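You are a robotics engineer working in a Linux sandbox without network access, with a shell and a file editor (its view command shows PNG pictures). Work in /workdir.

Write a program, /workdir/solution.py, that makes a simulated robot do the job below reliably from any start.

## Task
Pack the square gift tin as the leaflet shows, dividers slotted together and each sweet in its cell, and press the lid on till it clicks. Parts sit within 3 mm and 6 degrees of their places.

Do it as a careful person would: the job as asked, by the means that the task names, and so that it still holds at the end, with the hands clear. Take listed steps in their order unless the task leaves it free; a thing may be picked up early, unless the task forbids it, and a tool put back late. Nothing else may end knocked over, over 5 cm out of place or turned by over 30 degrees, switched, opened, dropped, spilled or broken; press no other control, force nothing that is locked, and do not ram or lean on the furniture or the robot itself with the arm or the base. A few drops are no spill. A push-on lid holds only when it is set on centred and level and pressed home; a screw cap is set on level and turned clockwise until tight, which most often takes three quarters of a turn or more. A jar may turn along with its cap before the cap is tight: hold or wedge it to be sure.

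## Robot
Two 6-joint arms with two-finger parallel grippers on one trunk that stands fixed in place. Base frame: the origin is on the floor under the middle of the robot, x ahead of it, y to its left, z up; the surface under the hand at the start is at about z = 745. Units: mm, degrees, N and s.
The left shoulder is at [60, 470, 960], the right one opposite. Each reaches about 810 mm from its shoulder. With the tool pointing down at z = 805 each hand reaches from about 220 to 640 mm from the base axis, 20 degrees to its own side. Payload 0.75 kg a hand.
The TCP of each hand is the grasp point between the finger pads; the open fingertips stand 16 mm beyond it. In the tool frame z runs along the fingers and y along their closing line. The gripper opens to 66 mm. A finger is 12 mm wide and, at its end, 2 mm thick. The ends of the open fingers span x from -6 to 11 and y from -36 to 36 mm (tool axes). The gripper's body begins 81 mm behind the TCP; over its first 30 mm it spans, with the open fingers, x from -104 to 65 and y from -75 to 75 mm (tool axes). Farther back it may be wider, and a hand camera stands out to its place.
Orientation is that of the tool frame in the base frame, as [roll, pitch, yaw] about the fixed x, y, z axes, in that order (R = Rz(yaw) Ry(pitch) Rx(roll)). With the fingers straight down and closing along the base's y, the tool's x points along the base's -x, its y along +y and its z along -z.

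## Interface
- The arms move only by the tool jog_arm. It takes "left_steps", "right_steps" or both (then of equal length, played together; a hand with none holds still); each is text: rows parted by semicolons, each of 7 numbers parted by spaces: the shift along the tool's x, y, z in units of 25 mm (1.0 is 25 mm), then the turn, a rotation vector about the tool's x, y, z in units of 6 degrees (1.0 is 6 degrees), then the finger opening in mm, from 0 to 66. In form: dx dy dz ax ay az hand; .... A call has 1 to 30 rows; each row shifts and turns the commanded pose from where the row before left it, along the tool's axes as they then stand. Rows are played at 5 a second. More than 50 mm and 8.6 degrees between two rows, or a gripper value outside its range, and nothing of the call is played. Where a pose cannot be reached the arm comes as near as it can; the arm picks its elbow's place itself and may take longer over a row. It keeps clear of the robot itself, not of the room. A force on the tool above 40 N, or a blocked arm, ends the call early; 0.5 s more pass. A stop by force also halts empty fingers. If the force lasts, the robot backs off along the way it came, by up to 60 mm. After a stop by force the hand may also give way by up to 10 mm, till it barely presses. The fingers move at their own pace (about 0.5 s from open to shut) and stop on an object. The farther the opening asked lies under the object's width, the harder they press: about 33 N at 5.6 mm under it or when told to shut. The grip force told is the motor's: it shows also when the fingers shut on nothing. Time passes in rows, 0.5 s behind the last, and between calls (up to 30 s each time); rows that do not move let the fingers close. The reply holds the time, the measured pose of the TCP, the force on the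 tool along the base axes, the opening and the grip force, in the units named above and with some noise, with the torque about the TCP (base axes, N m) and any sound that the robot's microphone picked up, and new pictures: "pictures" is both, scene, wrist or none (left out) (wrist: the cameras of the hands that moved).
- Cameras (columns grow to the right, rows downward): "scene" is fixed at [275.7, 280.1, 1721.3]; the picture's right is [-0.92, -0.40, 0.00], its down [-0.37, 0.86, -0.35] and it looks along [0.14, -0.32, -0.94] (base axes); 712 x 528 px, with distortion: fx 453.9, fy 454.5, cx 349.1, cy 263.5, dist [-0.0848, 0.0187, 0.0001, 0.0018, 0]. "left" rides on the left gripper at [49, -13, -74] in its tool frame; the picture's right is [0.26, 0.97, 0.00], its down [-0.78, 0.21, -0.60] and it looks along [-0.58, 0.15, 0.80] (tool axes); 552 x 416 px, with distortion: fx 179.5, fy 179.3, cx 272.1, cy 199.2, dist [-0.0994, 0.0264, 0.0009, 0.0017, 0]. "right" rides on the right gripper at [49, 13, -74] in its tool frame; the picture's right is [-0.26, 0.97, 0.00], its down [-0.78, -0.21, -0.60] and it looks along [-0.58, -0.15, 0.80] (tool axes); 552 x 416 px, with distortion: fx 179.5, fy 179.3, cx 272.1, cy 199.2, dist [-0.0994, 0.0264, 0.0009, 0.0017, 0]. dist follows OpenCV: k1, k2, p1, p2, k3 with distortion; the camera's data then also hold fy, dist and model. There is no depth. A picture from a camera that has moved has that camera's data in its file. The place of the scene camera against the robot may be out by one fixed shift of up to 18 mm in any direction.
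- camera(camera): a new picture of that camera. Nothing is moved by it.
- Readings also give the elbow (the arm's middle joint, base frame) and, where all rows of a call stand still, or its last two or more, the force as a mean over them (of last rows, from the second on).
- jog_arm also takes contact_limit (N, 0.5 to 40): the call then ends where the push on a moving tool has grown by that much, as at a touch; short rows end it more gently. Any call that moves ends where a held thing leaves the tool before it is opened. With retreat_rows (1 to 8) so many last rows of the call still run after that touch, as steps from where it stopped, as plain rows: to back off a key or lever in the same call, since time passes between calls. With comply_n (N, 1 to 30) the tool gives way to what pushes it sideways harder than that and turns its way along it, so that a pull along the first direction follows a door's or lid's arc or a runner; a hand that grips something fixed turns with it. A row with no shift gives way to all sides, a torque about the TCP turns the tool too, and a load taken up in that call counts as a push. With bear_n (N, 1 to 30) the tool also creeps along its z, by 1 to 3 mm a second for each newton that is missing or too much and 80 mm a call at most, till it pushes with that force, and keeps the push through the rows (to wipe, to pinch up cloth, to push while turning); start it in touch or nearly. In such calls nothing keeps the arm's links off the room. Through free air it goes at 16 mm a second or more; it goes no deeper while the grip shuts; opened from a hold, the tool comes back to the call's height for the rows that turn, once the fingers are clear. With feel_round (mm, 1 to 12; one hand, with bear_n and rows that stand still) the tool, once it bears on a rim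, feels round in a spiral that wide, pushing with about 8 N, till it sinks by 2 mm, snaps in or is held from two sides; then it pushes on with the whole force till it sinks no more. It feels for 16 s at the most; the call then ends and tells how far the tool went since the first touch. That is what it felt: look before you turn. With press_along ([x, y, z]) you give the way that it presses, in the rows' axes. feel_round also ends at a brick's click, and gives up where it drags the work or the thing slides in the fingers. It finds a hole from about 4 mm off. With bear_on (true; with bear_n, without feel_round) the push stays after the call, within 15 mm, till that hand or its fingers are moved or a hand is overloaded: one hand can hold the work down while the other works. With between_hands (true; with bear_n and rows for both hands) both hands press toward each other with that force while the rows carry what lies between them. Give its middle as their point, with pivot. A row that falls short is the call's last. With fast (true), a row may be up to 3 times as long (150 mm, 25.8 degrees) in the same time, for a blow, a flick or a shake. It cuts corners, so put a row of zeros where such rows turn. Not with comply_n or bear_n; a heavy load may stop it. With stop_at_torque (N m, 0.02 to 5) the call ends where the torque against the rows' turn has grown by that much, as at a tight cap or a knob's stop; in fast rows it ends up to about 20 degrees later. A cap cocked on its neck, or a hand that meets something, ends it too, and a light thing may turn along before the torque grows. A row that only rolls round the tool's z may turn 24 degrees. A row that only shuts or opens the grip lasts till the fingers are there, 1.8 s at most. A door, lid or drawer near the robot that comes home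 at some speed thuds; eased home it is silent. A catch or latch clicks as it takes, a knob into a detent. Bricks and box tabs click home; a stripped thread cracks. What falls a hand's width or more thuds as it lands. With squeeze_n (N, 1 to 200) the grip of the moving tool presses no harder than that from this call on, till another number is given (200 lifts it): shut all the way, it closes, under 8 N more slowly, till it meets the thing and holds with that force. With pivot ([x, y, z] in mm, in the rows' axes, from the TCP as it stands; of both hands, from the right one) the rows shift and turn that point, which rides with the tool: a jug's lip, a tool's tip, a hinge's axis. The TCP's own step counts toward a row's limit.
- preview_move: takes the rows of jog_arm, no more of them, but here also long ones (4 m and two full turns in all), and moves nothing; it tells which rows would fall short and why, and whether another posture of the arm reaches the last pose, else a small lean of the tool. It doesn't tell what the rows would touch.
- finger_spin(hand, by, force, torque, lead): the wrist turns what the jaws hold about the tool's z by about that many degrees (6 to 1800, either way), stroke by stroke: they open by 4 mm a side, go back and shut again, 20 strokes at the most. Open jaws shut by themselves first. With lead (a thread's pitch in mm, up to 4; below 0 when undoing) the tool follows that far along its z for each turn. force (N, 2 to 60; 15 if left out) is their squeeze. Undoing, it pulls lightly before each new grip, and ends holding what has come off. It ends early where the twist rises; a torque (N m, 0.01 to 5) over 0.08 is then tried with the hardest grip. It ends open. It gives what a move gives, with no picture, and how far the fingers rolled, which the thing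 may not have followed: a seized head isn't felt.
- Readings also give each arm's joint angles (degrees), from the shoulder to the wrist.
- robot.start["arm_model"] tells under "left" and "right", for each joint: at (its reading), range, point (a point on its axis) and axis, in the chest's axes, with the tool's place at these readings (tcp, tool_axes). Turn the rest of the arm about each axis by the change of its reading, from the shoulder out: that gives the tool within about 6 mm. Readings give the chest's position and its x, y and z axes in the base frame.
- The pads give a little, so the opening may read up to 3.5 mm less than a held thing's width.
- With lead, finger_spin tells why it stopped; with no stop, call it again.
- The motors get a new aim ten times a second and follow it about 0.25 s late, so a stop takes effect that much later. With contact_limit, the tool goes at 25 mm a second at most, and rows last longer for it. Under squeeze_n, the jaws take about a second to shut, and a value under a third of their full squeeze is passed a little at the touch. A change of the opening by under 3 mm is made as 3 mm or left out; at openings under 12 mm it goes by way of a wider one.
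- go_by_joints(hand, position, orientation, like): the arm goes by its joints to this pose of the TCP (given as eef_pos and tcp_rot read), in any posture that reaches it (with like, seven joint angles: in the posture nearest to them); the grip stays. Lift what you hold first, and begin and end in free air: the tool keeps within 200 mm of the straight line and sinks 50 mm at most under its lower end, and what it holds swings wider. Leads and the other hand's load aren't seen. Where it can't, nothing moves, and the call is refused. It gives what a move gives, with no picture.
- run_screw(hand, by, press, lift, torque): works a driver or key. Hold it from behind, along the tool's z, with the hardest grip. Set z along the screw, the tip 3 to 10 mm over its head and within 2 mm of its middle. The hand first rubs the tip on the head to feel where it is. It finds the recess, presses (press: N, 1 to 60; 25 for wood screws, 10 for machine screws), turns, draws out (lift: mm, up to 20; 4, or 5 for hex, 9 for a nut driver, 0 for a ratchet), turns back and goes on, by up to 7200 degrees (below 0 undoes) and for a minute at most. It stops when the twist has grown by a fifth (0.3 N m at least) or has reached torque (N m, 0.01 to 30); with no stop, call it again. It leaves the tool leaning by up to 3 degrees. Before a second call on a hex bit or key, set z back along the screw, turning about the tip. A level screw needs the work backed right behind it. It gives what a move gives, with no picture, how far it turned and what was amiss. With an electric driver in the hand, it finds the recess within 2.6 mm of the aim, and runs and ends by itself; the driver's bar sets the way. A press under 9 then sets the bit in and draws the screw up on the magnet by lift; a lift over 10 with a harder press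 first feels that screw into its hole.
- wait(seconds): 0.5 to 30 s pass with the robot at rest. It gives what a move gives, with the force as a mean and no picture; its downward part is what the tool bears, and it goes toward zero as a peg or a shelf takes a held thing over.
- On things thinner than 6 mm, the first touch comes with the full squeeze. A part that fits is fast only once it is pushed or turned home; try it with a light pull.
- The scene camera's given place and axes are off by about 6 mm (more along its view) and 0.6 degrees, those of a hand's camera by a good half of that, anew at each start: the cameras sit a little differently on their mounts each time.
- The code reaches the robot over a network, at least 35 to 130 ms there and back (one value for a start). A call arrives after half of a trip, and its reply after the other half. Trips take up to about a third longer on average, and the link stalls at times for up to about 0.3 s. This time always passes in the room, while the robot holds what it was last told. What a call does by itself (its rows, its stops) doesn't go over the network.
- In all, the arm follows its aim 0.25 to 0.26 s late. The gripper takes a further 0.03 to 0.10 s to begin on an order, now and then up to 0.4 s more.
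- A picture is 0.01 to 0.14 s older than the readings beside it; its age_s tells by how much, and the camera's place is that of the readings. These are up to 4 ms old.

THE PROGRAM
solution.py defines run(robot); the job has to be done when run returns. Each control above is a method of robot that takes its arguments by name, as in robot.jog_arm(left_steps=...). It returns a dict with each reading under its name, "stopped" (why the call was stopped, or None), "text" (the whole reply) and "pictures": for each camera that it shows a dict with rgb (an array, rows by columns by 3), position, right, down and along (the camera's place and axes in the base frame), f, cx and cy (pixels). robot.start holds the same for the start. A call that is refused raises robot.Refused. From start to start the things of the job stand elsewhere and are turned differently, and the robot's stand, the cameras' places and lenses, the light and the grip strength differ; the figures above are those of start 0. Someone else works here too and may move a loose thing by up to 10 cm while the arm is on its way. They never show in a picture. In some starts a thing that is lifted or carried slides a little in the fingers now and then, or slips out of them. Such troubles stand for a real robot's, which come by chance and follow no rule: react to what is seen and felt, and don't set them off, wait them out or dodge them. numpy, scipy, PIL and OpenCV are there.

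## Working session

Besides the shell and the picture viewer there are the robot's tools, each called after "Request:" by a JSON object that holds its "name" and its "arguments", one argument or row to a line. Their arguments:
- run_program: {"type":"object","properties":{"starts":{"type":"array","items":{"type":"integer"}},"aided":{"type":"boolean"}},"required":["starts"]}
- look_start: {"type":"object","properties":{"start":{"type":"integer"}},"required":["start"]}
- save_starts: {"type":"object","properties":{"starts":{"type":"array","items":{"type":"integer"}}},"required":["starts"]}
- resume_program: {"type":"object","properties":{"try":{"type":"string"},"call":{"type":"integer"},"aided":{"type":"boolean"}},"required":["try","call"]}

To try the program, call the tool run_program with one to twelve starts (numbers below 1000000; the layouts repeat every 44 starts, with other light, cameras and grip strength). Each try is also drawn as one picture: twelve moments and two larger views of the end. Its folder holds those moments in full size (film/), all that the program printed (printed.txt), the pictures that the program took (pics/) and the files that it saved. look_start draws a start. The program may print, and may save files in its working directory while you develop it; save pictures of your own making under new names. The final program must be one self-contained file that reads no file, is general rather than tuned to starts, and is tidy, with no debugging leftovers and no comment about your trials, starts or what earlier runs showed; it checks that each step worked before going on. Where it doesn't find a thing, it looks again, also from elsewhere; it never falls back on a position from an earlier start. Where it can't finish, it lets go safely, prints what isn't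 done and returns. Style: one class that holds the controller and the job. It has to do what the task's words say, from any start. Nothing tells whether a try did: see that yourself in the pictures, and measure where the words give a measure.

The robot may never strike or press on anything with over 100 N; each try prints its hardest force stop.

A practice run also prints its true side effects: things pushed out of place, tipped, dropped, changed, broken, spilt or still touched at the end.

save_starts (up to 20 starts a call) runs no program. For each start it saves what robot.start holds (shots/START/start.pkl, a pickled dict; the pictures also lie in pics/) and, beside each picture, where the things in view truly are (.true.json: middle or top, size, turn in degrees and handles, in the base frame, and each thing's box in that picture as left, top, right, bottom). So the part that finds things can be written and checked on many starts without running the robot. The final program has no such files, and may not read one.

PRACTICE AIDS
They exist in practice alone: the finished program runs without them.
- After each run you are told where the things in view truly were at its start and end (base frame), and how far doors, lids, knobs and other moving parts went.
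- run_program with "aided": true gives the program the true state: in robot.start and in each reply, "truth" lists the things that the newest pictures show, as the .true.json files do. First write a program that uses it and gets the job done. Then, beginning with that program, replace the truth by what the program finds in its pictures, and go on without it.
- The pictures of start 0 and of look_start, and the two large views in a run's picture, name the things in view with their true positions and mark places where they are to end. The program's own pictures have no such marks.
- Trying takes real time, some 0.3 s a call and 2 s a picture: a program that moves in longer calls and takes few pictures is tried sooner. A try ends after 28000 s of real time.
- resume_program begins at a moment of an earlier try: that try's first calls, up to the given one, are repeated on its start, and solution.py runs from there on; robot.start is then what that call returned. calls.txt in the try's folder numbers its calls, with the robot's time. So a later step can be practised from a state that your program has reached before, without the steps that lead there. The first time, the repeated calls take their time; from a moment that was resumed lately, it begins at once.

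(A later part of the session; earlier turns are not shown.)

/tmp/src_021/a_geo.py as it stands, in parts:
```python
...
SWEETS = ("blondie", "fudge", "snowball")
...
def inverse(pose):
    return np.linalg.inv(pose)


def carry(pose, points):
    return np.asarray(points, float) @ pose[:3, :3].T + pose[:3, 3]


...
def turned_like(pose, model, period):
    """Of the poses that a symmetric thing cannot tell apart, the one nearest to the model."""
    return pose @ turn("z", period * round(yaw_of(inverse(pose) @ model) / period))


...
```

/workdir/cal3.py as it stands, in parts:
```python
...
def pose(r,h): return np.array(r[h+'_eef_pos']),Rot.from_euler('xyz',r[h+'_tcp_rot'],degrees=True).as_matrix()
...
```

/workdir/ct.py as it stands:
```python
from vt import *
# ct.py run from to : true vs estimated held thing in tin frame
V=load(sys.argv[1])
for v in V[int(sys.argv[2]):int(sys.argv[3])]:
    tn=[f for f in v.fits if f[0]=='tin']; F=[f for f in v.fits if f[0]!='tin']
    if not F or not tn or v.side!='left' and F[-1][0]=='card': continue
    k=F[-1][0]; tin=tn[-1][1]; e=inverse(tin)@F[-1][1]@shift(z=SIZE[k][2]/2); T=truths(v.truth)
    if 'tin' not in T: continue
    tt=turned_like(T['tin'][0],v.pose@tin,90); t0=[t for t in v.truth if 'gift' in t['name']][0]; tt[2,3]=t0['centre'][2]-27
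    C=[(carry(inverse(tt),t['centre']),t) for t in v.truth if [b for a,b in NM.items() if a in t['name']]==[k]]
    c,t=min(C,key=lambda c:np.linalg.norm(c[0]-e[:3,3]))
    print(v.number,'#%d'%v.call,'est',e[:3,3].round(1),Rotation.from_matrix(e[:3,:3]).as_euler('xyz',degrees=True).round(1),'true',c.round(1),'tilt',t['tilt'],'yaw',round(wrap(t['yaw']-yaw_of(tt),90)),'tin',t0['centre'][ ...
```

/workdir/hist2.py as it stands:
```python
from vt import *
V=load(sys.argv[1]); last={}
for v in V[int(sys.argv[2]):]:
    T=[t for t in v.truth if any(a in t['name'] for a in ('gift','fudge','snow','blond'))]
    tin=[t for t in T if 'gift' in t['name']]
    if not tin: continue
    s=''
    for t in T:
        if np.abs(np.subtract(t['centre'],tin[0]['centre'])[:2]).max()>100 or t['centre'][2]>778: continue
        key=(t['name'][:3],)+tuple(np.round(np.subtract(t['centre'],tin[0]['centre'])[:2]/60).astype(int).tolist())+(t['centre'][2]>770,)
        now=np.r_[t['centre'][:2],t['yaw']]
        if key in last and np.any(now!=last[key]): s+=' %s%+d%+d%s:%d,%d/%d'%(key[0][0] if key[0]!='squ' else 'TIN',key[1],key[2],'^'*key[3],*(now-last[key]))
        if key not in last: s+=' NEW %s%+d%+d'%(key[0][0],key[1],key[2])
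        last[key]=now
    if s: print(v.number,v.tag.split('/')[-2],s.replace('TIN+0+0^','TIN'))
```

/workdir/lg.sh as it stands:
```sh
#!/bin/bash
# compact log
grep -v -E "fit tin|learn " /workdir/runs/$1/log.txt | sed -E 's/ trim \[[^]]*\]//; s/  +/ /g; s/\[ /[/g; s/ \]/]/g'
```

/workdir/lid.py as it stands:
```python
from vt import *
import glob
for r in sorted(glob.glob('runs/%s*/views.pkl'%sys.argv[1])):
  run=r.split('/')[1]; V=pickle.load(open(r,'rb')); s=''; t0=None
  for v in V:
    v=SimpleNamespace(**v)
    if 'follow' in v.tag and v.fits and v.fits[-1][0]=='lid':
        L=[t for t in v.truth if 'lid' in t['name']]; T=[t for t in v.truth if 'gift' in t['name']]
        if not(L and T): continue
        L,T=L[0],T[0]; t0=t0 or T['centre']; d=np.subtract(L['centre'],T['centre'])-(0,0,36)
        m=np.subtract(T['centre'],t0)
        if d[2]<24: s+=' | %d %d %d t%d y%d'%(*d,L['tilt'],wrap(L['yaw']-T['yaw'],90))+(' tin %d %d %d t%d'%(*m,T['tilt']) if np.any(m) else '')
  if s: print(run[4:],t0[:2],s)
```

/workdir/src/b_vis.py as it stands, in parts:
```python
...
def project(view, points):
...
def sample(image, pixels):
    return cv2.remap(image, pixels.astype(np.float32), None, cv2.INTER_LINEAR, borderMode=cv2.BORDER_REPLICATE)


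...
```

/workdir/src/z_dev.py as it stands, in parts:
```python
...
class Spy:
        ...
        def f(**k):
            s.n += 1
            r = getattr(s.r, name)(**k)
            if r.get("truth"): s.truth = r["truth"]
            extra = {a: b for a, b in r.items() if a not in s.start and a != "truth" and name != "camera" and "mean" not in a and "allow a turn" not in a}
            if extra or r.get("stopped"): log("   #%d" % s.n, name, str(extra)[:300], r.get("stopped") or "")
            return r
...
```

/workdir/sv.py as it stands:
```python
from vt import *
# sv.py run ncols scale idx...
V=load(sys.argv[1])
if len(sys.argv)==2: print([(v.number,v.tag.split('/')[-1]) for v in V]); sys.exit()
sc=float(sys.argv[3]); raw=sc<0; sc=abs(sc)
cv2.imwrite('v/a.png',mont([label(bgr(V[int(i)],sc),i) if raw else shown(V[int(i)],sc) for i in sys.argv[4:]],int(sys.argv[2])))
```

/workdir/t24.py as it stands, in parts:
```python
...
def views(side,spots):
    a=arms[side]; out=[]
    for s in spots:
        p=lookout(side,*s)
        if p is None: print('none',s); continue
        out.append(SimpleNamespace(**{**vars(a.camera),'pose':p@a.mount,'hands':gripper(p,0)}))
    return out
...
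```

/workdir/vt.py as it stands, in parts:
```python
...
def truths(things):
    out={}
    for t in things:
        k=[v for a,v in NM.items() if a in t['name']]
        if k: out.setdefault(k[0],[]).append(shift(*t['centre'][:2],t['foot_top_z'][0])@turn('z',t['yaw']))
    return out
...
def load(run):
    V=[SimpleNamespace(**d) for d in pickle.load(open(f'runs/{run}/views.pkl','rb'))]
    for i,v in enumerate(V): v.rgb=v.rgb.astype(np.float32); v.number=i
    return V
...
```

```bash
cd /workdir && ./lg.sh 022_start21 | grep -E "OFFSET card|TROUBLE" | sed -E 's/OFFSET card \[[^]]*\]/OFF/' | grep -m1 -B6 TROUBLE; ./lg.sh 022_start16 | grep -E "fit card|OFFSET card|TROUBLE|PICK" | sed -E 's/OFFSET card \[[^]]*\]/OFF/' | grep -B7 TROUBLE | cut -c1-120
```

```text
 OFF [-3.52 -0.34 0.21 -0.08 0.09 0.07]
 OFF [-3.35 -0.36 0.19 -0.48 0.41 0.17]
 OFF [-3.68 -0.43 0.34 -1.01 0.3 0.21]
 OFF [-3.42 -0.41 0.29 -1.48 0.27 0.24]
 OFF [-3.61 -0.41 -0.06 -1.54 0.36 0.04]
 OFF [-3.42 -0.26 -0.43 -1.3 0.61 0.05]
TROUBLE the divider has not gone home
 fit card [63, 64] at [313.2 -2.2 783.5] -89.6 d [-0.1 0.1 -0.9 0. 1.3 0.1] n 78 0.61
 OFF [0.79 0.02 34.34 0.11 1.31 0.1]
 fit card [65, 66] at [312.5 -1.5 763.4] -89.8 d [0.6 0.2 -1.3 0. -0.8 -0.1] n 61 0.45
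 fit card [65, 66] at [312.5 -1.6 763.4] -89.8 d [0.8 0.2 -1.3 0.1 -0.9 -0.1] n 62 0.46
 OFF [0.22 -0.13 13.97 -0.13 -0.59 0.08]
 fit card [67, 68] at [313.1 -2.6 748.1] -89.5 d [0. -0.2 0.7 0. 1.2 0.2] n 51 0.41
 fit card [67, 68] at [313.1 -2.7 748.4] -89.5 d [0.1 -0.2 1. 0.1 1.5 0.3] n 51 0.41
TROUBLE the card does not show in the fingers
--
 OFF [-1.12 -0.24 38.98 0.09 -1.15 0.34]
 fit card [76, 77] at [312.4 2.9 783.7] -89.9 d [0. 0. 0.1 0. 0.3 0.] n 64 0.56
 OFF [-0.05 0.78 34.28 0.08 0.51 0.02]
 fit card [78, 79] at [311.7 1.9 764.2] -90.0 d [0.8 0.1 -1.4 -0. -0.8 -0.] n 56 0.48
 OFF [0.56 0.04 14.9 -0.18 -0.91 -0.12]
 fit card [80, 81] at [312.8 1.5 747.4] -89.9 d [0. -0.2 0.4 -0. 0.1 -0.1] n 49 0.40
 fit card [80, 81] at [312.7 1.5 747.4] -90.0 d [0. -0.3 0.4 -0. 0.2 -0.1] n 49 0.40
TROUBLE the card does not show in the fingers
--
 fit card [114] at [352.7 266.7 752.3] 104.5 d [1.2 -0.3 -0.1 -0. -0. 0.2] n 39 0.72
 fit card [115, 116] at [340.7 -45.2 816.8] 0.6 d [0.1 0.6 0.6 0. 0.2 -0.1] n 93 0.76
 fit card [115, 116] at [300.7 -45.6 816.7] 0.5 d [-0. 0. -0.1 0. 0.2 -0.1] n 55 0.56
 fit card [120, 121] at [327.2 -45.9 797.3] 0.7 d [0. 0.2 -0.6 0. -0.4 -0.] n 39 0.45
 fit card [122, 123] at [329.7 -48. 788.] 0.4 d [0.1 -0.3 -1.9 0. -3.7 0.1] n 38 0.43
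 fit card [122, 123] at [329.7 -48.1 788.1] 0.6 d [0.1 -0.4 -1.8 0.3 -3.7 0.2] n 42 0.47
 OFF [-4.14 -2.12 38.96 -0.04 -5.15 0.26]
TROUBLE the divider hangs on the rim
```

```bash
cd /workdir && python sv.py 022_start16 2 1.6 67 68 115 116; python ct.py 022_start16 113 124
```

```text
115 #318 est [-29.4  32.7  85.7] [ -0.1   0.1 -90.1] true [-29.  -7.  87.] tilt 180 yaw 0 tin 772.0 0
120 #329 est [-30.2   7.6  66.4] [  0.1  -5.3 -89.6] true [-30. -32.  71.] tilt 175 yaw 0 tin 772.0 0
122 #332 est [-32.1   5.4  56.9] [ -0.   -5.2 -89.7] true [-31. -29.  61.] tilt 174 yaw 0 tin 772.0 0
```

View /workdir/v/a.png

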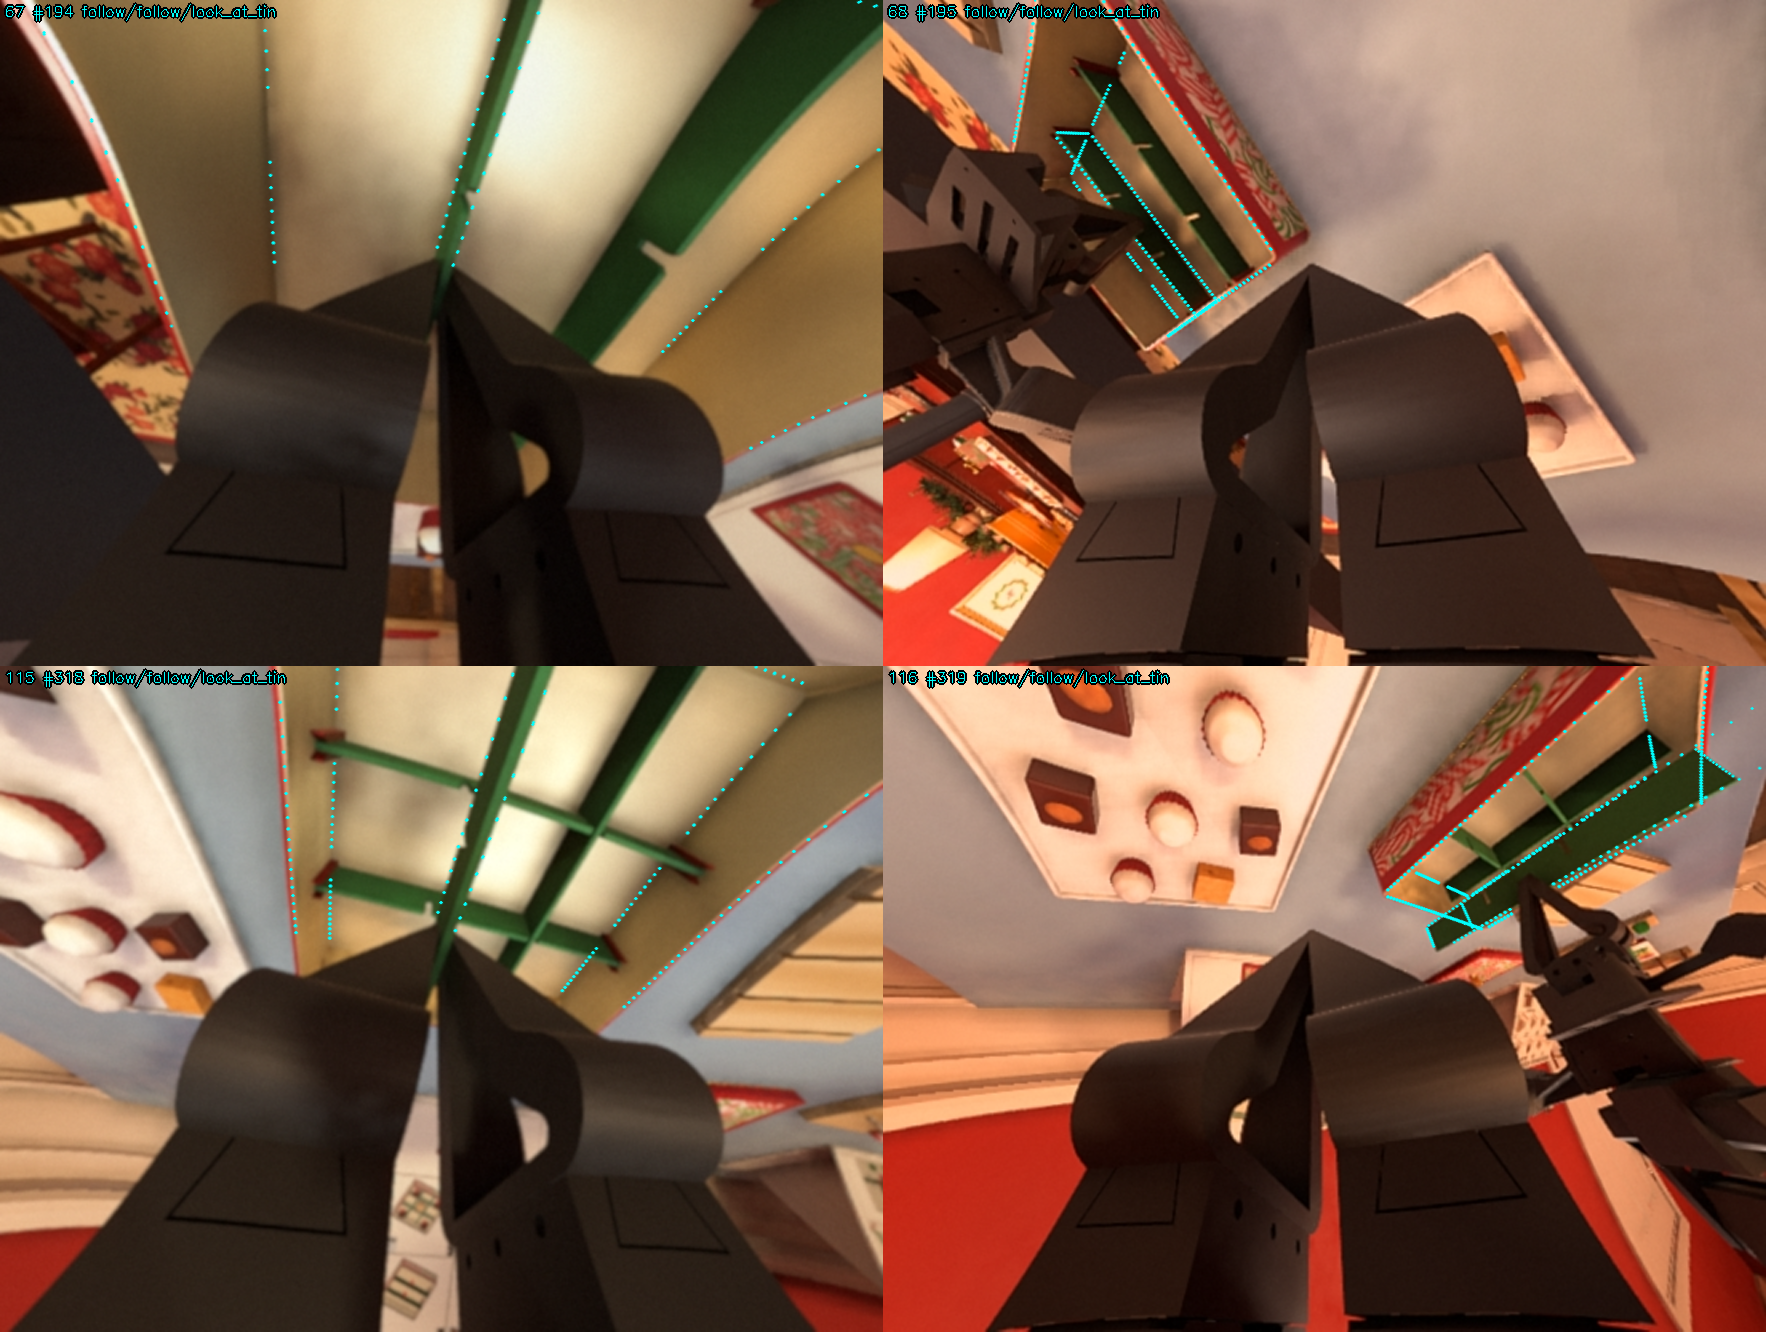

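```bash
cd /workdir && cat > /tmp/c.py <<'E'
from vt import *
V=load('022_start16')
for i in (68,116):
    v=V[i]; p=v.pose@[f for f in v.fits if f[0]=='card'][0][1]
    print(sample(v.rgb,project(v,carry(p,[(x,0,20) for x in range(-80,81,20)]))[None])[0].round().astype(int).tolist())
E
PYTHONPATH=.:$PYTHONPATH python /tmp/c.py; for s in 3 8 14 21 22 23; do echo == $s; ./lg.sh 022_start$s | grep -v -E "^ #[0-9]+ (move|fingers)" | grep -B3 -A0 -E "TROUBLE the (fudge|blondie)" | cut -c1-140;  ./lg.sh 022_start$s | grep -E "stock .*(fudge|blondie)" | cut -c1-260; done
```

```text
[[26, 32, 13], [30, 38, 15], [32, 41, 16], [25, 32, 11], [37, 21, 10], [17, 16, 2], [20, 23, 5], [24, 25, 8], [42, 21, 5]]
[[43, 51, 18], [43, 51, 17], [44, 49, 17], [39, 42, 12], [39, 21, 12], [35, 37, 10], [41, 46, 16], [41, 47, 17], [43, 51, 20]]
== 3
 fit fudge [117] at [378.1 -195.6 746.8] -168.1 d [0.5 -5.7 -1. -0. 0. -0.9] n 64 0.71
 fit fudge [118] at [541.8 -284.8 748.4] 107.6 d [-10.3 -0.5 0.1 0. -0. 2.6] n 12 0.13
 fit fudge [118] at [541.8 -284.8 748.4] -162.5 d [-0.5 10.3 0.1 -0. -0. 2.6] n 12 0.13
TROUBLE the fudge is not where it was
 stock [('blondie', [570.0, -168.0], 11, 0.93), ('blondie', [417.0, -314.0], 24, 0.86), ('fudge', [502.0, -161.0], 116, 0.98), ('fudge', [469.0, -269.0], 108, 0.98), ('fudge', [380.0, -201.0], 103, 0.98), ('fudge', [539.0, -275.0], 105, 0.79)]
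 stock [('fudge', [468.0, -263.0], 107, 0.83), ('fudge', [499.0, -156.0], 115, 0.81), ('fudge', [509.0, -259.0], 100, 0.74), ('fudge', [377.0, -196.0], 102, 0.59)]
== 8
SNAP 278 ('blondie', array([0., 0., 4.])) t 534
 PICK right blondie [602. -233.] [0. 0.] cost 5.1 lean 8 roll 0 0 yaw -19 turn 90 notch 0.00
 fit blondie [98] at [589.6 -229. 748.5] 72.9 d [-0.3 12.7 0. -0. 0. 1.6] n 11 0.13
TROUBLE the blondie is not where it was
--
SNAP 394 ('fudge', array([60., -60., 4.])) t 730
 fit fudge [127] at [415.7 -162.7 747.7] 73.7 d [9.3 5.2 -0.2 -0. -0. 1.4] n 22 0.24
 fit fudge [127] at [415.7 -162.7 747.7] 163.7 d [5.2 -9.3 -0.2 -0. 0. 1.4] n 22 0.24
TROUBLE the fudge is not where it was
 stock [('blondie', [398.0, -291.0], -3, 0.84), ('blondie', [602.0, -233.0], 71, 0.72), ('fudge', [418.0, -173.0], 72, 0.99), ('fudge', [466.0, -275.0], 78, 0.94), ('fudge', [544.0, -194.0], 89, 0.9), ('fudge', [523.0, -313.0], 77, 0.82)]
 stock [('blondie', [595.0, -214.0], 75, 0.85), ('blondie', [392.0, -279.0], 0, 0.79)]
 stock [('fudge', [459.0, -261.0], 82, 0.99), ('fudge', [518.0, -297.0], 75, 0.99), ('fudge', [407.0, -160.0], 76, 0.92), ('fudge', [535.0, -177.0], 89, 0.81)]
== 14
SNAP 528 ('blondie', array([0., 0., 4.])) t 904
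 PICK right blondie [549. -250.] [0. 0.] cost 2.3 lean 0 roll 0 0 yaw 66 turn 90 notch 0.00
 fit blondie [201] at [559.3 -253.9 748.4] 68.9 d [0.5 -11.3 -0.1 -0. 0. 2.9] n 22 0.22
TROUBLE the blondie is not where it was
--
SNAP 604 ('fudge', array([60., 60., 4.])) t 1030
 fit fudge [220] at [410.2 -270. 748.4] 74.4 d [7.9 -1.3 0. 0. 0. -0.1] n 5 0.06
 fit fudge [220] at [410.2 -270. 748.4] 164.4 d [-1.3 -8. 0. 0. -0. -0.1] n 5 0.06
TROUBLE the fudge is not where it was
 stock [('blondie', [549.0, -250.0], 66, 0.91), ('blondie', [338.0, -287.0], 80, 0.68), ('fudge', [407.0, -277.0], 74, 0.99), ('fudge', [494.0, -205.0], 78, 0.98), ('fudge', [370.0, -170.0], 68, 0.97), ('fudge', [461.0, -321.0], 72, 0.88)]
 stock [('blondie', [555.0, -267.0], 73, 1.0), ('blondie', [350.0, -324.0], 85, 0.76)]
 stock [('fudge', [475.0, -348.0], 73, 0.98), ('fudge', [497.0, -228.0], 88, 0.98), ('fudge', [371.0, -205.0], 72, 0.96), ('fudge', [418.0, -308.0], 80, 0.94)]
== 21
SNAP 411 ('blondie', array([0., 0., 4.])) t 709
 PICK right blondie [594. -110.] [0. 0.] cost 13.7 lean 20 roll 0 0 yaw 16 turn 90 notch 0.00
 fit blondie [155] at [593.6 -110. 748.6] 15.6 d [-0. -0. 0. 0. 0. 0.] n 0 0.00
TROUBLE the blondie is not where it was
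--
SNAP 501 ('fudge', array([60., 60., 4.])) t 856
 fit fudge [177] at [494.8 -213.4 748.6] 116.0 d [7.9 3. -0. -0. 0. 0.7] n 5 0.06
 fit fudge [177] at [494.8 -213.4 748.6] -154.0 d [3. -7.9 -0. 0. 0. 0.7] n 5 0.06
TROUBLE the fudge is not where it was
 stock [('blondie', [594.0, -110.0], 16, 0.93), ('blondie', [453.0, -270.0], 30, 0.79), ('fudge', [501.0, -219.0], 115, 0.95), ('fudge', [406.0, -159.0], 105, 0.95), ('fudge', [524.0, -108.0], 122, 0.84), ('fudge', [572.0, -221.0], 15, 0.71)]
 stock [('blondie', [614.0, -142.0], 13, 0.85), ('blondie', [461.0, -292.0], 24, 0.84)]
 stock [('fudge', [423.0, -179.0], 102, 0.96), ('fudge', [514.0, -246.0], 110, 0.94), ('fudge', [544.0, -136.0], 115, 0.88), ('fudge', [584.0, -252.0], 12, 0.82)]
== 22
SNAP 319 ('fudge', array([-60., -60., 4.])) t 594
 fit fudge [108] at [553.2 -208.9 747.8] 89.8 d [-0. 0. 0. 0. 0. -0.] n 0 0.00
 fit fudge [108] at [553.2 -208.9 747.8] 179.8 d [0. 0. 0. 0. -0. 0.] n 0 0.00
TROUBLE the fudge is not where it was
 stock [('blondie', [409.0, -310.0], -2, 0.92), ('blondie', [612.0, -246.0], 73, 0.75), ('fudge', [553.0, -209.0], 90, 1.0), ('fudge', [426.0, -191.0], 75, 0.99), ('fudge', [477.0, -291.0], 79, 0.96), ('fudge', [535.0, -328.0], 77, 0.91)]
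 stock [('fudge', [476.0, -293.0], 80, 0.98), ('fudge', [535.0, -330.0], 74, 0.98), ('fudge', [606.0, -246.0], 93, 0.98), ('fudge', [426.0, -191.0], 75, 0.85)]
== 23
SNAP 409 ('blondie', array([0., 0., 4.])) t 884
 PICK right blondie [592. -234.] [0. 0.] cost 4.0 lean 4 roll 0 0 yaw -16 turn 90 notch 0.00
 fit blondie [158] at [591.8 -233.6 748.7] 73.8 d [-0. 0. 0. 0. 0. 0.] n 0 0.00
TROUBLE the blondie is not where it was
 stock [('blondie', [592.0, -234.0], 74, 1.0), ('blondie', [386.0, -292.0], -3, 0.93), ('fudge', [454.0, -275.0], 77, 0.98), ('fudge', [407.0, -173.0], 73, 0.96), ('fudge', [513.0, -314.0], 76, 0.87), ('fudge', [534.0, -195.0], 89, 0.86)]
 stock [('blondie', [583.0, -213.0], 67, 0.97), ('blondie', [389.0, -297.0], -3, 0.8)]
```

```bash
cd /workdir && ./lg.sh 022_start17 | grep -B9 -A26 "TROUBLE the right arm" | grep -v -E "move l" | cut -c1-170; for r in 020_start2 022_start21; do ./lg.sh $r | grep -B5 "TROUBLE.*left the tool" | cut -c1-150; done
```

```text
 fit blondie [95] at [544. -220.7 747.9] 62.6 d [1.8 5.1 -0.8 0. -0.1 1.] n 82 0.99
 #266 fingers r (48.0,) {} 47.7 0.1
 #267 move r [544. -220.7 772.9] miss [0. -0.8 -1.] F [2.3, 1.4, -1.2] gap 47.7
 fit blondie [96] at [544.6 -220.2 747.2] 62.4 d [0.7 -0.3 -0.7 0. -0.1 -0.2] n 68 0.82
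 #269 move r [544.6 -220.2 756.7] miss [1. -1. -1.5] F [4.9, 2.3, -1.7] gap 47.7
 #270 move r [544.6 -220.2 756.7] miss [-0.4 -0.6 -0.1] F [-1.4, -0.4, -0.7] gap 47.7
 #271 fingers r (0,) {} 31.6 3.1
 #272 move r [544.8 -220.6 824.8] miss [0.1 -0.3 1.1] F [-0.2, -0.4, -0.9] gap 31.6
 #273 jog_arm {'stopped in row 8 (right hand)': 'the held thing left the tool; the commanded pose is now the measured one'} stopped in row 8 (right hand): the held thing 
TROUBLE the right arm stopped: stopped in row 8 (right hand): the held thing left the tool; the commanded pose is now the measured one
SNAP 274 ('blondie', array([0., 0., 4.])) t 541
 #275 fingers r (48,) {} 47.7 0.1
 #276 move r [435.9 -221.6 845.] miss [-0.5 -0.6 -2.8] F [-0.2, 0.0, -1.4] gap 47.7
 #278 move r [306.8 35.4 865.3] miss [0.4 1.9 -0.6] F [-0.2, 0.2, -1.3] gap 47.7
 #280 move r [298.2 80.1 866.3] miss [-0.3 0.8 1.] F [1.6, 5.0, 0.6] gap 47.7
 #282 move r [363.7 28.7 866.1] miss [1.1 -1.3 -0.5] F [0.6, 1.8, 0.1] gap 47.7
 #284 move r [354. 74. 866.] miss [-1.5 -1.3 -9.9] F [6.0, 10.2, -0.1] gap 47.7
 fit blondie [97, 98, 99, 100] at [329.8 51.2 748.6] -0.3 d [-0. -1.2 -0. 0. 0. -1.6] n 0 0.00
 fit blondie [97, 98, 99, 100] at [315.7 36.7 766.5] 1.1 d [-14.4 -15.4 -0.1 0. -0. -0.2] n 65 0.26
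 fit blondie [97, 98, 99, 100] at [388.5 113.7 748.6] 1.3 d [0. 0. -0. -0. 0. 0.] n 0 0.00
 fit blondie [97, 98, 99, 100] at [391.7 -6.2 748.5] 2.1 d [0.5 0. 0. -0. 0. 0.8] n 0 0.00
 fit blondie [97, 98, 99, 100] at [268.5 111. 748.6] 1.3 d [0. 0. 0. -0. -0. 0.] n 0 0.00
 fit blondie [97, 98, 99, 100] at [271.2 -8.9 748.5] 1.3 d [0. -0. -0. -0. -0. 0.] n 0 0.00
 fit blondie [97, 98, 99, 100] at [389.8 53.8 748.6] 1.3 d [-0. 0. 0. -0. -0. -0.] n 0 0.00
 fit blondie [97, 98, 99, 100] at [319.7 111.4 748.6] -11.5 d [-8.8 -0.8 -0. 0. -0. -12.8] n 2 0.01
 fit blondie [97, 98, 99, 100] at [269.9 51.1 748.6] 1.3 d [0. 0. 0. -0. 0. 0.] n 0 0.00
 fit blondie [97, 98, 99, 100] at [331.2 -7.6 748.5] 1.3 d [0. -0. -0. -0. 0. 0.] n 0 0.00
 #286 fingers r (0,) {} 0.0 20.0
 #287 move r [526.2 -209.1 874.] miss [0.6 -3.4 1.5] F [-3.5, -2.5, -1.6] gap 0.0
 fit blondie [101] at [431.4 -206.2 749.] 46.8 d [-1. 4. 0. -0. -0. 16.8] n 32 0.33
 #289 move r [434.9 -207.1 874.] miss [-0.4 -0.8 0.9] F [-1.4, -1.1, -1.3] gap 0.0
 fit blondie [102] at [441. -208.7 748.9] 27.1 d [1.5 -0.3 -0.1 0. 0. -2.9] n 18 0.22
 fit blondie [102] at [331.9 -239.8 748.4] 76.7 d [-1.3 2.3 -0.6 0.2 0.1 1.7] n 73 1.00
 #291 move r [580.5 -218.2 876.] miss [1.1 -2.3 0.] F [6.3, 2.5, -0.1] gap 0.0
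 #293 move r [482. -243.5 1015.] miss [-0. -0.4 -0.1] F [4.7, 3.1, 2.1] gap 0.0
 fit blondie [104] at [332.2 -239.7 748.8] 76.5 d [-1.4 2. -0.2 0.1 -0. 1.5] n 60 0.97
 fit snowball [136] at [532.7 -139.4 748.3] 0.0 d [0.4 0.1 -0.3 0. -0. 0.] n 26 0.49
 #461 move r [534.1 -138.6 760.6] miss [0.3 -1. 0.4] F [1.9, 0.9, -1.0] gap 47.7
 #462 move r [534.1 -138.6 760.6] miss [0.3 -0.3 0.3] F [0.2, -0.3, -0.7] gap 47.7
 #463 fingers r (0,) {} 31.9 3.3
 #464 jog_arm {'stopped in row 7 (right hand)': 'the held thing left the tool; the commanded pose is now the measured one'} stopped in row 7 (right ha
TROUBLE the right arm stopped: stopped in row 7 (right hand): the held thing left the tool; the commanded pose is now the measured one
 fit fudge [267] at [443.5 104.1 747.7] 88.0 d [0.4 0. -0.4 -0. -0. 0.2] n 55 0.61
 #876 move l [442.9 103.3 761.6] miss [-0.4 1.3 -0.3] F [-2.7, 3.2, -0.1] gap 34.6
 #877 move l [442.9 103.3 761.6] miss [-0.4 -0.1 0.1] F [-0.6, 1.2, -1.4] gap 34.6
 #878 fingers l (0,) {} 28.8 4.1
 #879 jog_arm {'stopped in row 7 (left hand)': 'the held thing left the tool; the commanded pose is now the measured one'} stopped in row 7 (left hand
TROUBLE the left arm stopped: stopped in row 7 (left hand): the held thing left the tool; the commanded pose is now the measured one
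--
 #970 move l [613.1 395.8 768.9] miss [-0.5 -0.8 0.2] F [-0.1, 0.7, -0.1] gap 42.6
 #971 fingers l (0,) {} 26.6 33.2
 #972 fingers r (0,) {} 0.0 25.2
 #973 move r [260. -163.7 899.6] miss [1.4 1.4 -0.5] F [2.0, 2.1, 0.8] gap 0.0
 #975 jog_arm {'stopped in row 6 (left hand)': 'the held thing left the tool; the commanded pose is now the measured one'} stopped in row 6 (left hand
TROUBLE the left arm stopped: stopped in row 6 (left hand): the held thing left the tool; the commanded pose is now the measured one
```

```bash
cd /workdir && python lid.py 022 2>&1 | cut -c1-520; ./lg.sh 022_start22 | awk '/PICK left lid/{f=1} f' | grep -E "follow|TROUBLE|heard|fit lid" | sed -n 3,18p | cut -c1-150; awk '/PICK left lid/{f=1} f' runs/022_start22/log.txt | grep "fit tin" | head -4
```

```text
start14 [313.0, 11.0]  | 279 359 -41 t0 y20 | 279 359 -41 t0 y20 | 0 -1 1 t0 y0 tin 0 -2 0 t0
start16 [326.0, -20.0]  | 271 401 -41 t0 y10 | 271 401 -41 t0 y10 | 0 -1 2 t0 y0 tin 0 -1 0 t0
start19 [302.0, 87.0]  | -1 0 22 t0 y0 | 0 -1 1 t0 y0 tin 0 -1 0 t0
start21 [386.0, 42.0]  | 0 0 19 t0 y0 | 0 0 1 t0 y0 tin 1 0 0 t0
start22 [328.0, 2.0]  | -2 3 21 t0 y0 | 4 0 6 t4 y0 tin 1 -2 0 t0 | 4 0 6 t4 y0 tin 1 -2 0 t0 | 4 0 6 t4 y0 tin 1 -2 0 t0 | 4 0 6 t4 y0 tin 1 -2 0 t0 | -1 2 22 t0 y0 tin 0 -1 0 t0 | 5 0 6 t4 y1 tin 1 -4 0 t0 | 5 0 6 t4 y0 tin 1 -4 0 t0 | 5 0 6 t4 y0 tin 1 -4 0 t0 | 5 0 6 t4 y0 tin 1 -4 0 t0 | -1 4 22 t0 y0 tin 0 -3 0 t0 | 5 0 6 t4 y1 tin 1 -4 0 t0 | 6 0 6 t4 y1 tin 1 -4 0 t0 | 6 -1 6 t4 y1 tin 1 -4 0 t0 | 6 -1 6 t4 y1 tin 1 -4 0 t0 | -1 3 21 t1 y-1 tin 0 -4 0 t0 | 5 -1 9 t3 y1 tin 2 -6 0 t0 | 6 0 6 t4 y0 tin 1 -6 0
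start23 [337.0, -24.0]  | 0 0 20 t0 y0 | 1 -1 1 t0 y0
start24 [374.0, 9.0]  | -3 -1 20 t1 y0 | 0 -1 1 t0 y0
start3 [323.0, -6.0]  | -3 0 21 t0 y1 | 0 -1 1 t0 y0 tin 0 -1 0 t0
start8 [334.0, 3.0]  | -2 1 21 t0 y1 | 0 0 1 t0 y0 tin 0 -1 0 t0
 fit lid [187] at [330.7 4.3 815.4] -90.0 d [0.1 0.1 1. 0.2 0.2 -0.] n 113 0.82
 follow lid in tin [1.99 -1.18 70.21] [0.09 0.28 90.04] tip [0.25 0.48 27.61]
 fit lid [188] at [331.5 3.8 805.6] -90.1 d [-0.1 0.1 -0. -0. -0. -0.] n 118 0.85
 follow lid in tin [1.22 -0.73 60.49] [-0.14 -0.1 89.93] tip [0.31 0.34 27.63]
 fit lid [189] at [326.6 8.1 804.5] -90.5 d [-4.3 -4.9 -1.1 0.1 -0. -0.3] n 252 0.83
 fit lid [190] at [336.9 -0.7 790.9] -89.7 d [-0.3 -2.4 0.4 -4.1 0.5 -0.2] n 114 0.84
 follow lid in tin [0.53 -0.36 45.92] [-3.96 0.3 90.02] tip [0.37 0.78 27.41]
 fit lid [191] at [337.1 -0.8 790.8] -89.7 d [-0.3 -0.2 0. -0.5 0.4 -0.] n 113 0.84
 follow lid in tin [0.32 -0.3 45.83] [-3.9 0.29 89.99] tip [0.44 0.78 27.39]
 fit lid [192] at [337.3 -0.8 790.9] -89.7 d [-0.2 -0.2 0. -0.3 0.3 -0.] n 113 0.84
 follow lid in tin [0.18 -0.28 45.86] [-3.91 0.35 89.96] tip [0.47 0.83 27.36]
 fit lid [193] at [337.3 -0.9 790.8] -89.7 d [-0.4 -0.3 0.1 -0.5 0.6 -0.] n 112 0.84
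 follow lid in tin [0.15 -0.15 45.82] [-3.93 0.28 90.01] tip [0.56 0.86 27.31]
TROUBLE the lid does not go over the rim
 fit lid [196] at [331.3 3.4 814.5] -89.9 d [0.1 0.1 0. 0.2 -0.2 0.] n 120 0.89
 follow lid in tin [1.52 -1.29 69.35] [0.12 0.3 90.] tip [0.55 0.84 27.3]
    fit tin [186] at [332.6   3.2 745.1] 180.0 d [ 1.2 -2.   0.1 -0.1 -0.1 -0. ] n 150 0.87
    fit tin [194] at [333.7   0.  744.8] -179.8 d [ 3.7 -1.1 -0.2  0.3  0.5 -0.1] n 222 0.99
    fit tin [195] at [332.6   2.2 745.1] -179.9 d [ 0.6 -2.   0.1 -0.1 -0.1 -0.1] n 155 0.90
    fit tin [203] at [333.9  -1.7 745. ] -179.6 d [ 3.5  0.1  0.   0.3  0.5 -0.1] n 223 1.00
```

```bash
cd /workdir && for s in 3 22 19; do echo == $s; sed -E 's/ trim \[[^]]*\]//; s/  +/ /g' runs/022_start$s/log.txt | grep -v -E "fingers" | grep -B3 -A4 "TROUBLE the tin" | cut -c1-140; done; ./lg.sh 022_start21 | grep -E "OFFSET (f|s|b)|PICK|TROUBLE" | tail -52 | cut -c1-110
```

```text
== 3
 follow fudge in tin [ 60.37 -59.44 67.22] [-3.13 0.56 -1.48] tip [-0.09 0.15 15.36]
 #673 move r [385.7 -60.7 802.2] miss [ 0.8 -1.6 -1.9] F [-2.9, -3.8, -0.5] gap 29.4
 fit tin [198] at [323.6 -3.6 745. ] 0.9 d [-1.5 -0.4 -0. 0. 0. 0.2] n 29 0.85
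TROUBLE the tin is not where it was
 #676 move r [386.7 -62.1 830.3] miss [ 0.3 0.5 -2.1] F [3.3, 4.2, -0.7] gap 29.4
 #677 move r [387. -61.5 845. ] miss [ 0.2 -0.2 -1.4] F [0.6, 0.8, 0.4] gap 29.4
 #678 move r [ 360. -430. 1000.] miss [0.3 1.6 0.2] F [-1.3, 0.2, -0.1] gap 28.6
 #679 move l [324.6 -2.3 985.3] miss [-0.9 -1. -3.6] F [4.6, -7.6, 2.8] gap 13.4
== 22
 follow fudge in tin [-60.86 59.88 68.65] [ -3.22 -0.52 178.82] tip [ 0.16 0.24 16.45]
 #471 move r [393.8 -57. 802.9] miss [ 0.3 -0.1 -0.3] F [-3.1, -3.0, -0.9] gap 29.2
 fit tin [144] at [333.2 1.6 745. ] 179.8 d [ 0.6 -0.3 -0. -0. -0. 0.1] n 29 0.69
TROUBLE the tin is not where it was
 #474 move r [394.5 -57. 831.3] miss [-0.1 -0.4 0.1] F [-2.4, -4.1, -1.2] gap 29.2
 #475 move r [394.4 -57.3 845. ] miss [-0.3 -0.1 0.2] F [-0.6, -2.3, -1.4] gap 29.2
 #476 move r [ 360. -430. 1000.] miss [ 3.1 -1.5 -0.8] F [2.2, 0.9, 0.4] gap 29.2
 #477 move l [324.9 16.7 984.6] miss [-1.2 0.5 1.2] F [-3.4, 3.6, -2.0] gap 32.7
== 19
 #60 move l [452.4 239.5 845. ] miss [ 0.6 -0.2 0.3] F [-0.8, 1.0, -1.1] gap 47.9
 #61 move l [452.4 239.5 835. ] miss [ 0.9 -0.4 0.6] F [0.0, 0.3, -0.5] gap 47.9
 fit tin [21] at [414. 160.8 745. ] 64.6 d [ 3.6 0. -0. 0. -0. 0.6] n 1 0.01
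TROUBLE the tin is not where it was
 #64 move l [453.4 239.1 845. ] miss [ 0.7 -0.2 0.9] F [2.3, -1.5, 0.0] gap 47.9
 #65 move l [ 360. 430. 1000.] miss [ 1. -0.9 0.9] F [1.2, -1.0, 0.5] gap 47.9
 #66 move r [364.1 71.5 964.1] miss [-1.2 -1.7 1. ] F [-2.5, -4.4, -2.3] gap 0.0
 fit tin [22] at [413.7 140.6 738.9] 65.2 d [-14.6 -8.6 -6.1 0.7 3.1 1.2] n 52 0.20
 PICK right fudge [424. -179.] [-60. -60.] cost 3.4 lean 0 roll 0 6 yaw 11 turn -180 notch 0.00
 OFFSET fudge [-60. -60. 4.] [0.7 -0.18 -0.07 -0.04 0.03 0.39]
 PICK right snowball [634. -204.] [0. 60.] cost 13.9 lean 28 roll 0 6 yaw 30 turn 45 notch 0.00
 OFFSET snowball [0. 60. 4.] [0.25 -3.48 0.01 0.05 -0.06 0.33]
 PICK left snowball [385. 101.] [0. 60.] cost 0.9 lean 0 roll 0 0 yaw -91 turn 45 notch 0.00
 OFFSET snowball [0. 60. 4.] [0.39 -0.78 0.05 -0.05 -0. 0.04]
 PICK right snowball [564. -195.] [60. 0.] cost 11.5 lean 20 roll 0 -3 yaw 30 turn 0 notch 0.00
 OFFSET snowball [60. 0. 4.] [-2.73 0.28 -0.1 -0.03 -0.08 0.44]
 PICK left snowball [441. 43.] [60. 0.] cost 3.6 lean 8 roll 0 0 yaw -1 turn 0 notch 0.00
 OFFSET snowball [60. 0. 4.] [-1.92 -0.53 0.17 0. -0.05 0.01]
 PICK left snowball [441. 42.] [60. 0.] cost 3.8 lean 4 roll 0 0 yaw -1 turn 0 notch 0.00
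 OFFSET snowball [60. 0. 4.] [-1.38 -0.1 -0.43 -0.01 -0.03 0.08]
 PICK right snowball [494. -184.] [-60. 0.] cost 3.1 lean 4 roll 0 0 yaw 30 turn -30 notch 0.00
 OFFSET snowball [-60. 0. 4.] [0.59 -0.73 -0.41 -0. 0.01 -0.08]
 PICK right snowball [442. -236.] [0. -60.] cost 1.5 lean 4 roll 0 0 yaw 30 turn 60 notch 0.00
 OFFSET snowball [0. -60. 4.] [0.31 0.5 -0.1 0.03 -0.02 -0.02]
 OFFSET blondie [0. 0. 22.] [0.49 1.84 0.45 0.02 -0.12 -2.29]
 OFFSET fudge [60. 60. 4.] [-2.19 2.26 -0.11 0.01 0.01 -1.2]
 OFFSET fudge [60. -60. 4.] [-1.15 -0.58 -0.63 -0.25 -0.09 -1.17]
 OFFSET fudge [-60. 60. 4.] [1.26 1.64 -0.27 -0.03 0.15 -0.83]
 OFFSET fudge [-60. -60. 4.] [0.28 -0.76 -0.23 0.04 0.02 -0.41]
 OFFSET snowball [60. 0. 4.] [-1.59 0.03 -0.06 0.08 -0.08 -0.]
 OFFSET snowball [0. 60. 4.] [0.38 0.45 -0.04 0.1 -0.07 -0.]
 OFFSET snowball [-60. 0. 4.] [-0.3 0.28 -0.18 0.01 -0. 0.]
 OFFSET snowball [0. -60. 4.] [0.49 0.01 -0.05 0. -0.04 -0.]
 PICK left fudge [443. 104.] [60. 60.] cost 7.3 lean 0 roll 3 6 yaw -92 turn 0 notch 0.00
TROUBLE the left arm stopped: stopped in row 7 (left hand): the held thing left the tool; the commanded pose i
 PICK left fudge [444. 104.] [60. 60.] cost 8.5 lean 0 roll 3 6 yaw -92 turn 0 notch 0.00
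 OFFSET fudge [60. 60. 4.] [-1.17 1.17 -0.44 0.11 -0.02 0.57]
 OFFSET blondie [0. 0. 22.] [0.64 1.81 0.45 0.04 -0.11 -2.19]
 OFFSET fudge [60. 60. 4.] [-1.68 2.18 -0.14 0.01 0.01 -0.56]
 OFFSET fudge [60. -60. 4.] [-1.09 -0.59 -0.65 -0.25 -0.08 -1.13]
 OFFSET fudge [-60. 60. 4.] [1.28 1.49 -0.22 -0.07 0.13 -0.41]
 OFFSET fudge [-60. -60. 4.] [0.29 -0.79 -0.21 -0.05 0.03 -0.38]
 OFFSET snowball [60. 0. 4.] [-1.55 -0.02 -0.1 0.08 -0.08 -0.]
 OFFSET snowball [0. 60. 4.] [0.48 0.43 -0.03 0.12 -0.07 -0.]
 OFFSET snowball [-60. 0. 4.] [-0.24 0.19 -0.2 0. 0.01 0.]
 OFFSET snowball [0. -60. 4.] [0.54 -0.02 -0.11 0. -0.04 -0.]
 PICK left fudge [444. 103.] [60. 60.] cost 7.7 lean 0 roll 3 6 yaw -92 turn 0 notch 0.00
 OFFSET fudge [60. 60. 4.] [-1.11 0.3 -0.24 0.03 -0.04 0.54]
 OFFSET blondie [0. 0. 22.] [0.67 2.02 0.38 0.01 -0.12 -2.27]
 OFFSET fudge [60. 60. 4.] [-1.51 1.28 -0.15 0. 0.01 -0.27]
 OFFSET fudge [60. -60. 4.] [-1.21 -0.61 -0.55 -0.23 -0.02 -1.26]
 OFFSET fudge [-60. 60. 4.] [1.3 1.56 -0.19 -0.03 0.12 -0.28]
 OFFSET fudge [-60. -60. 4.] [0.28 -0.72 -0.14 -0.03 0.03 -0.44]
 OFFSET snowball [60. 0. 4.] [-1.56 -0.08 -0.06 0.08 -0.08 0.]
 OFFSET snowball [0. 60. 4.] [0.51 0.49 -0.04 0.11 -0.06 -0.]
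 OFFSET snowball [-60. 0. 4.] [-0.33 0.29 -0.16 0. -0.01 0.]
 OFFSET snowball [0. -60. 4.] [0.55 -0.02 -0.1 -0. -0.03 -0.]
 PICK left lid [613. 395.] [0. 0.] cost 1.8 lean 4 roll 0 0 yaw -87 turn 0 notch 0.00
TROUBLE the left arm stopped: stopped in row 6 (left hand): the held thing left the tool; the commanded pose i
 PICK left lid [612. 396.] [0. 0.] cost 1.8 lean 4 roll 0 0 yaw -89 turn 0 notch 0.00
```

```bash
cd /workdir && cat > rv.py <<'E'
from vt import *
import glob
np.set_printoptions(precision=2,suppress=True,linewidth=200)
R={}
for r in sorted(glob.glob('runs/%s*/views.pkl'%sys.argv[1])):
    seen=set()
    for v in pickle.load(open(r,'rb')):
        v=SimpleNamespace(**v); tn=[f for f in v.fits if f[0]=='tin']; F=[f for f in v.fits if f[0] in SWEETS]
        if not F or not tn or 'follow' in v.tag: continue
        mode='review' if len({f[0] for f in F})==3 else 'single' if len(F)<3 else None
        T=truths(v.truth)
        if not mode or 'tin' not in T: continue
        tin=tn[-1][1]; tt=turned_like(T['tin'][0],v.pose@tin,90)
        for k,p,g in F:
            e=(inverse(tin)@p)[:3,3]
            key=(k,)+tuple((e*2).round())
            if key in seen or k not in T: continue
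            seen.add(key)
            c=min((carry(inverse(tt),q[:3,3]) for q in T[k]),key=lambda c:np.linalg.norm(c-e))
            if np.linalg.norm(c-e)>6: continue
            cell=np.round(c[:2]/60)*60; u=cell/np.linalg.norm(cell) if cell.any() else np.array([1.,0]); M=np.array([u,(-u[1],u[0])])
            R.setdefault((mode,k),[]).append(np.r_[M@(e-c)[:2],M@(c[:2]-cell),M@(e[:2]-cell)])
for k,a in sorted(R.items()): a=np.array(a); print(k,len(a),'est-true (rad,tan), true, est: mean',a.mean(0),'sd',a.std(0))
E
python rv.py 022; python hist2.py 022_start21 150 | tail -30 | cut -c1-200
```

```text
('review', 'blondie') 10 est-true (rad,tan), true, est: mean [ 0.11 -0.09  0.3   0.1   0.41  0.01] sd [0.43 0.52 0.64 0.54 0.49 0.83]
('review', 'fudge') 62 est-true (rad,tan), true, est: mean [ 0.42 -0.04 -0.46  0.31 -0.04  0.26] sd [0.48 0.67 0.91 1.31 0.77 1.27]
('review', 'snowball') 39 est-true (rad,tan), true, est: mean [ 0.38  0.08 -0.25  0.1   0.13  0.18] sd [0.51 0.61 0.83 0.78 0.68 0.59]
('single', 'blondie') 25 est-true (rad,tan), true, est: mean [ 0.23  0.02 -0.24  0.16 -0.01  0.18] sd [0.57 0.5  0.86 0.92 0.94 0.77]
('single', 'fudge') 79 est-true (rad,tan), true, est: mean [ 0.01  0.04 -0.4   0.04 -0.39  0.08] sd [0.91 0.68 1.01 1.39 1.08 1.25]
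('single', 'snowball') 42 est-true (rad,tan), true, est: mean [-0.08  0.01 -0.33  0.26 -0.41  0.27] sd [0.63 0.49 1.22 1.45 1.21 1.33]
150 follow  NEW s+0+0
151 follow  TIN:0,1/0
153 follow  TIN:0,1/0
166 pack  NEW b+0+0
171 pack  b+0+0:0,3/-1
176 pack  NEW b+0+0 b+0+0:0,0/-1
192 pack  TIN:0,-1/0 NEW p-1+0 b+0+0^:0,-1/0
198 pack  NEW p+1+1
204 pack  p+1+1:0,0/-1
209 pack  NEW p-1+1 b+0+0^:0,0/1 b+0+0:0,0/1
214 pack  NEW p+1-1
219 pack  NEW p-1-1 p+1-1:0,-1/0 p+1+1:0,-1/0 b+0+0^:0,0/-1 b+0+0:0,-1/-1
230 pack  NEW s+0+1
235 pack  s+0+1:0,4/0
240 pack  TIN:0,-1/0 p+1+1:1,0/0 p-1+1:1,0/0 NEW s+1+0 s+0+1:1,-1/0 b+0+0^:1,0/0
243 follow  TIN:0,1/0 p+1+1:-1,0/0 b+0+0^:-1,0/0
245 pack  s+1+0:1,0/0
250 pack  s+1+0:0,0/1
255 pack  NEW s-1+0
260 pack  NEW s+0-1
268 look_into_tin  p+1+1:1,0/0 b+0+0^:1,0/0
275 follow  TIN:0,-1/0 p-1-1:1,0/-1 p-1+1:0,0/-1 s+0-1:0,-1/0 s+1+0:1,0/0
277 pack  p-1-1:-1,0/0 p-1+1:0,0/1 s+0-1:0,1/0 s+1+0:-1,0/0
285 follow  TIN:1,0/-1 p-1-1:1,0/0 p+1-1:0,-1/0 p-1+1:0,0/-1 s+0-1:0,-1/-1 s+1+0:1,-1/-1
287 pack  TIN:-1,0/0 p+1+1:1,-1/0
304 follow  TIN:1,0/1 p+1+1:0,-1/0
```

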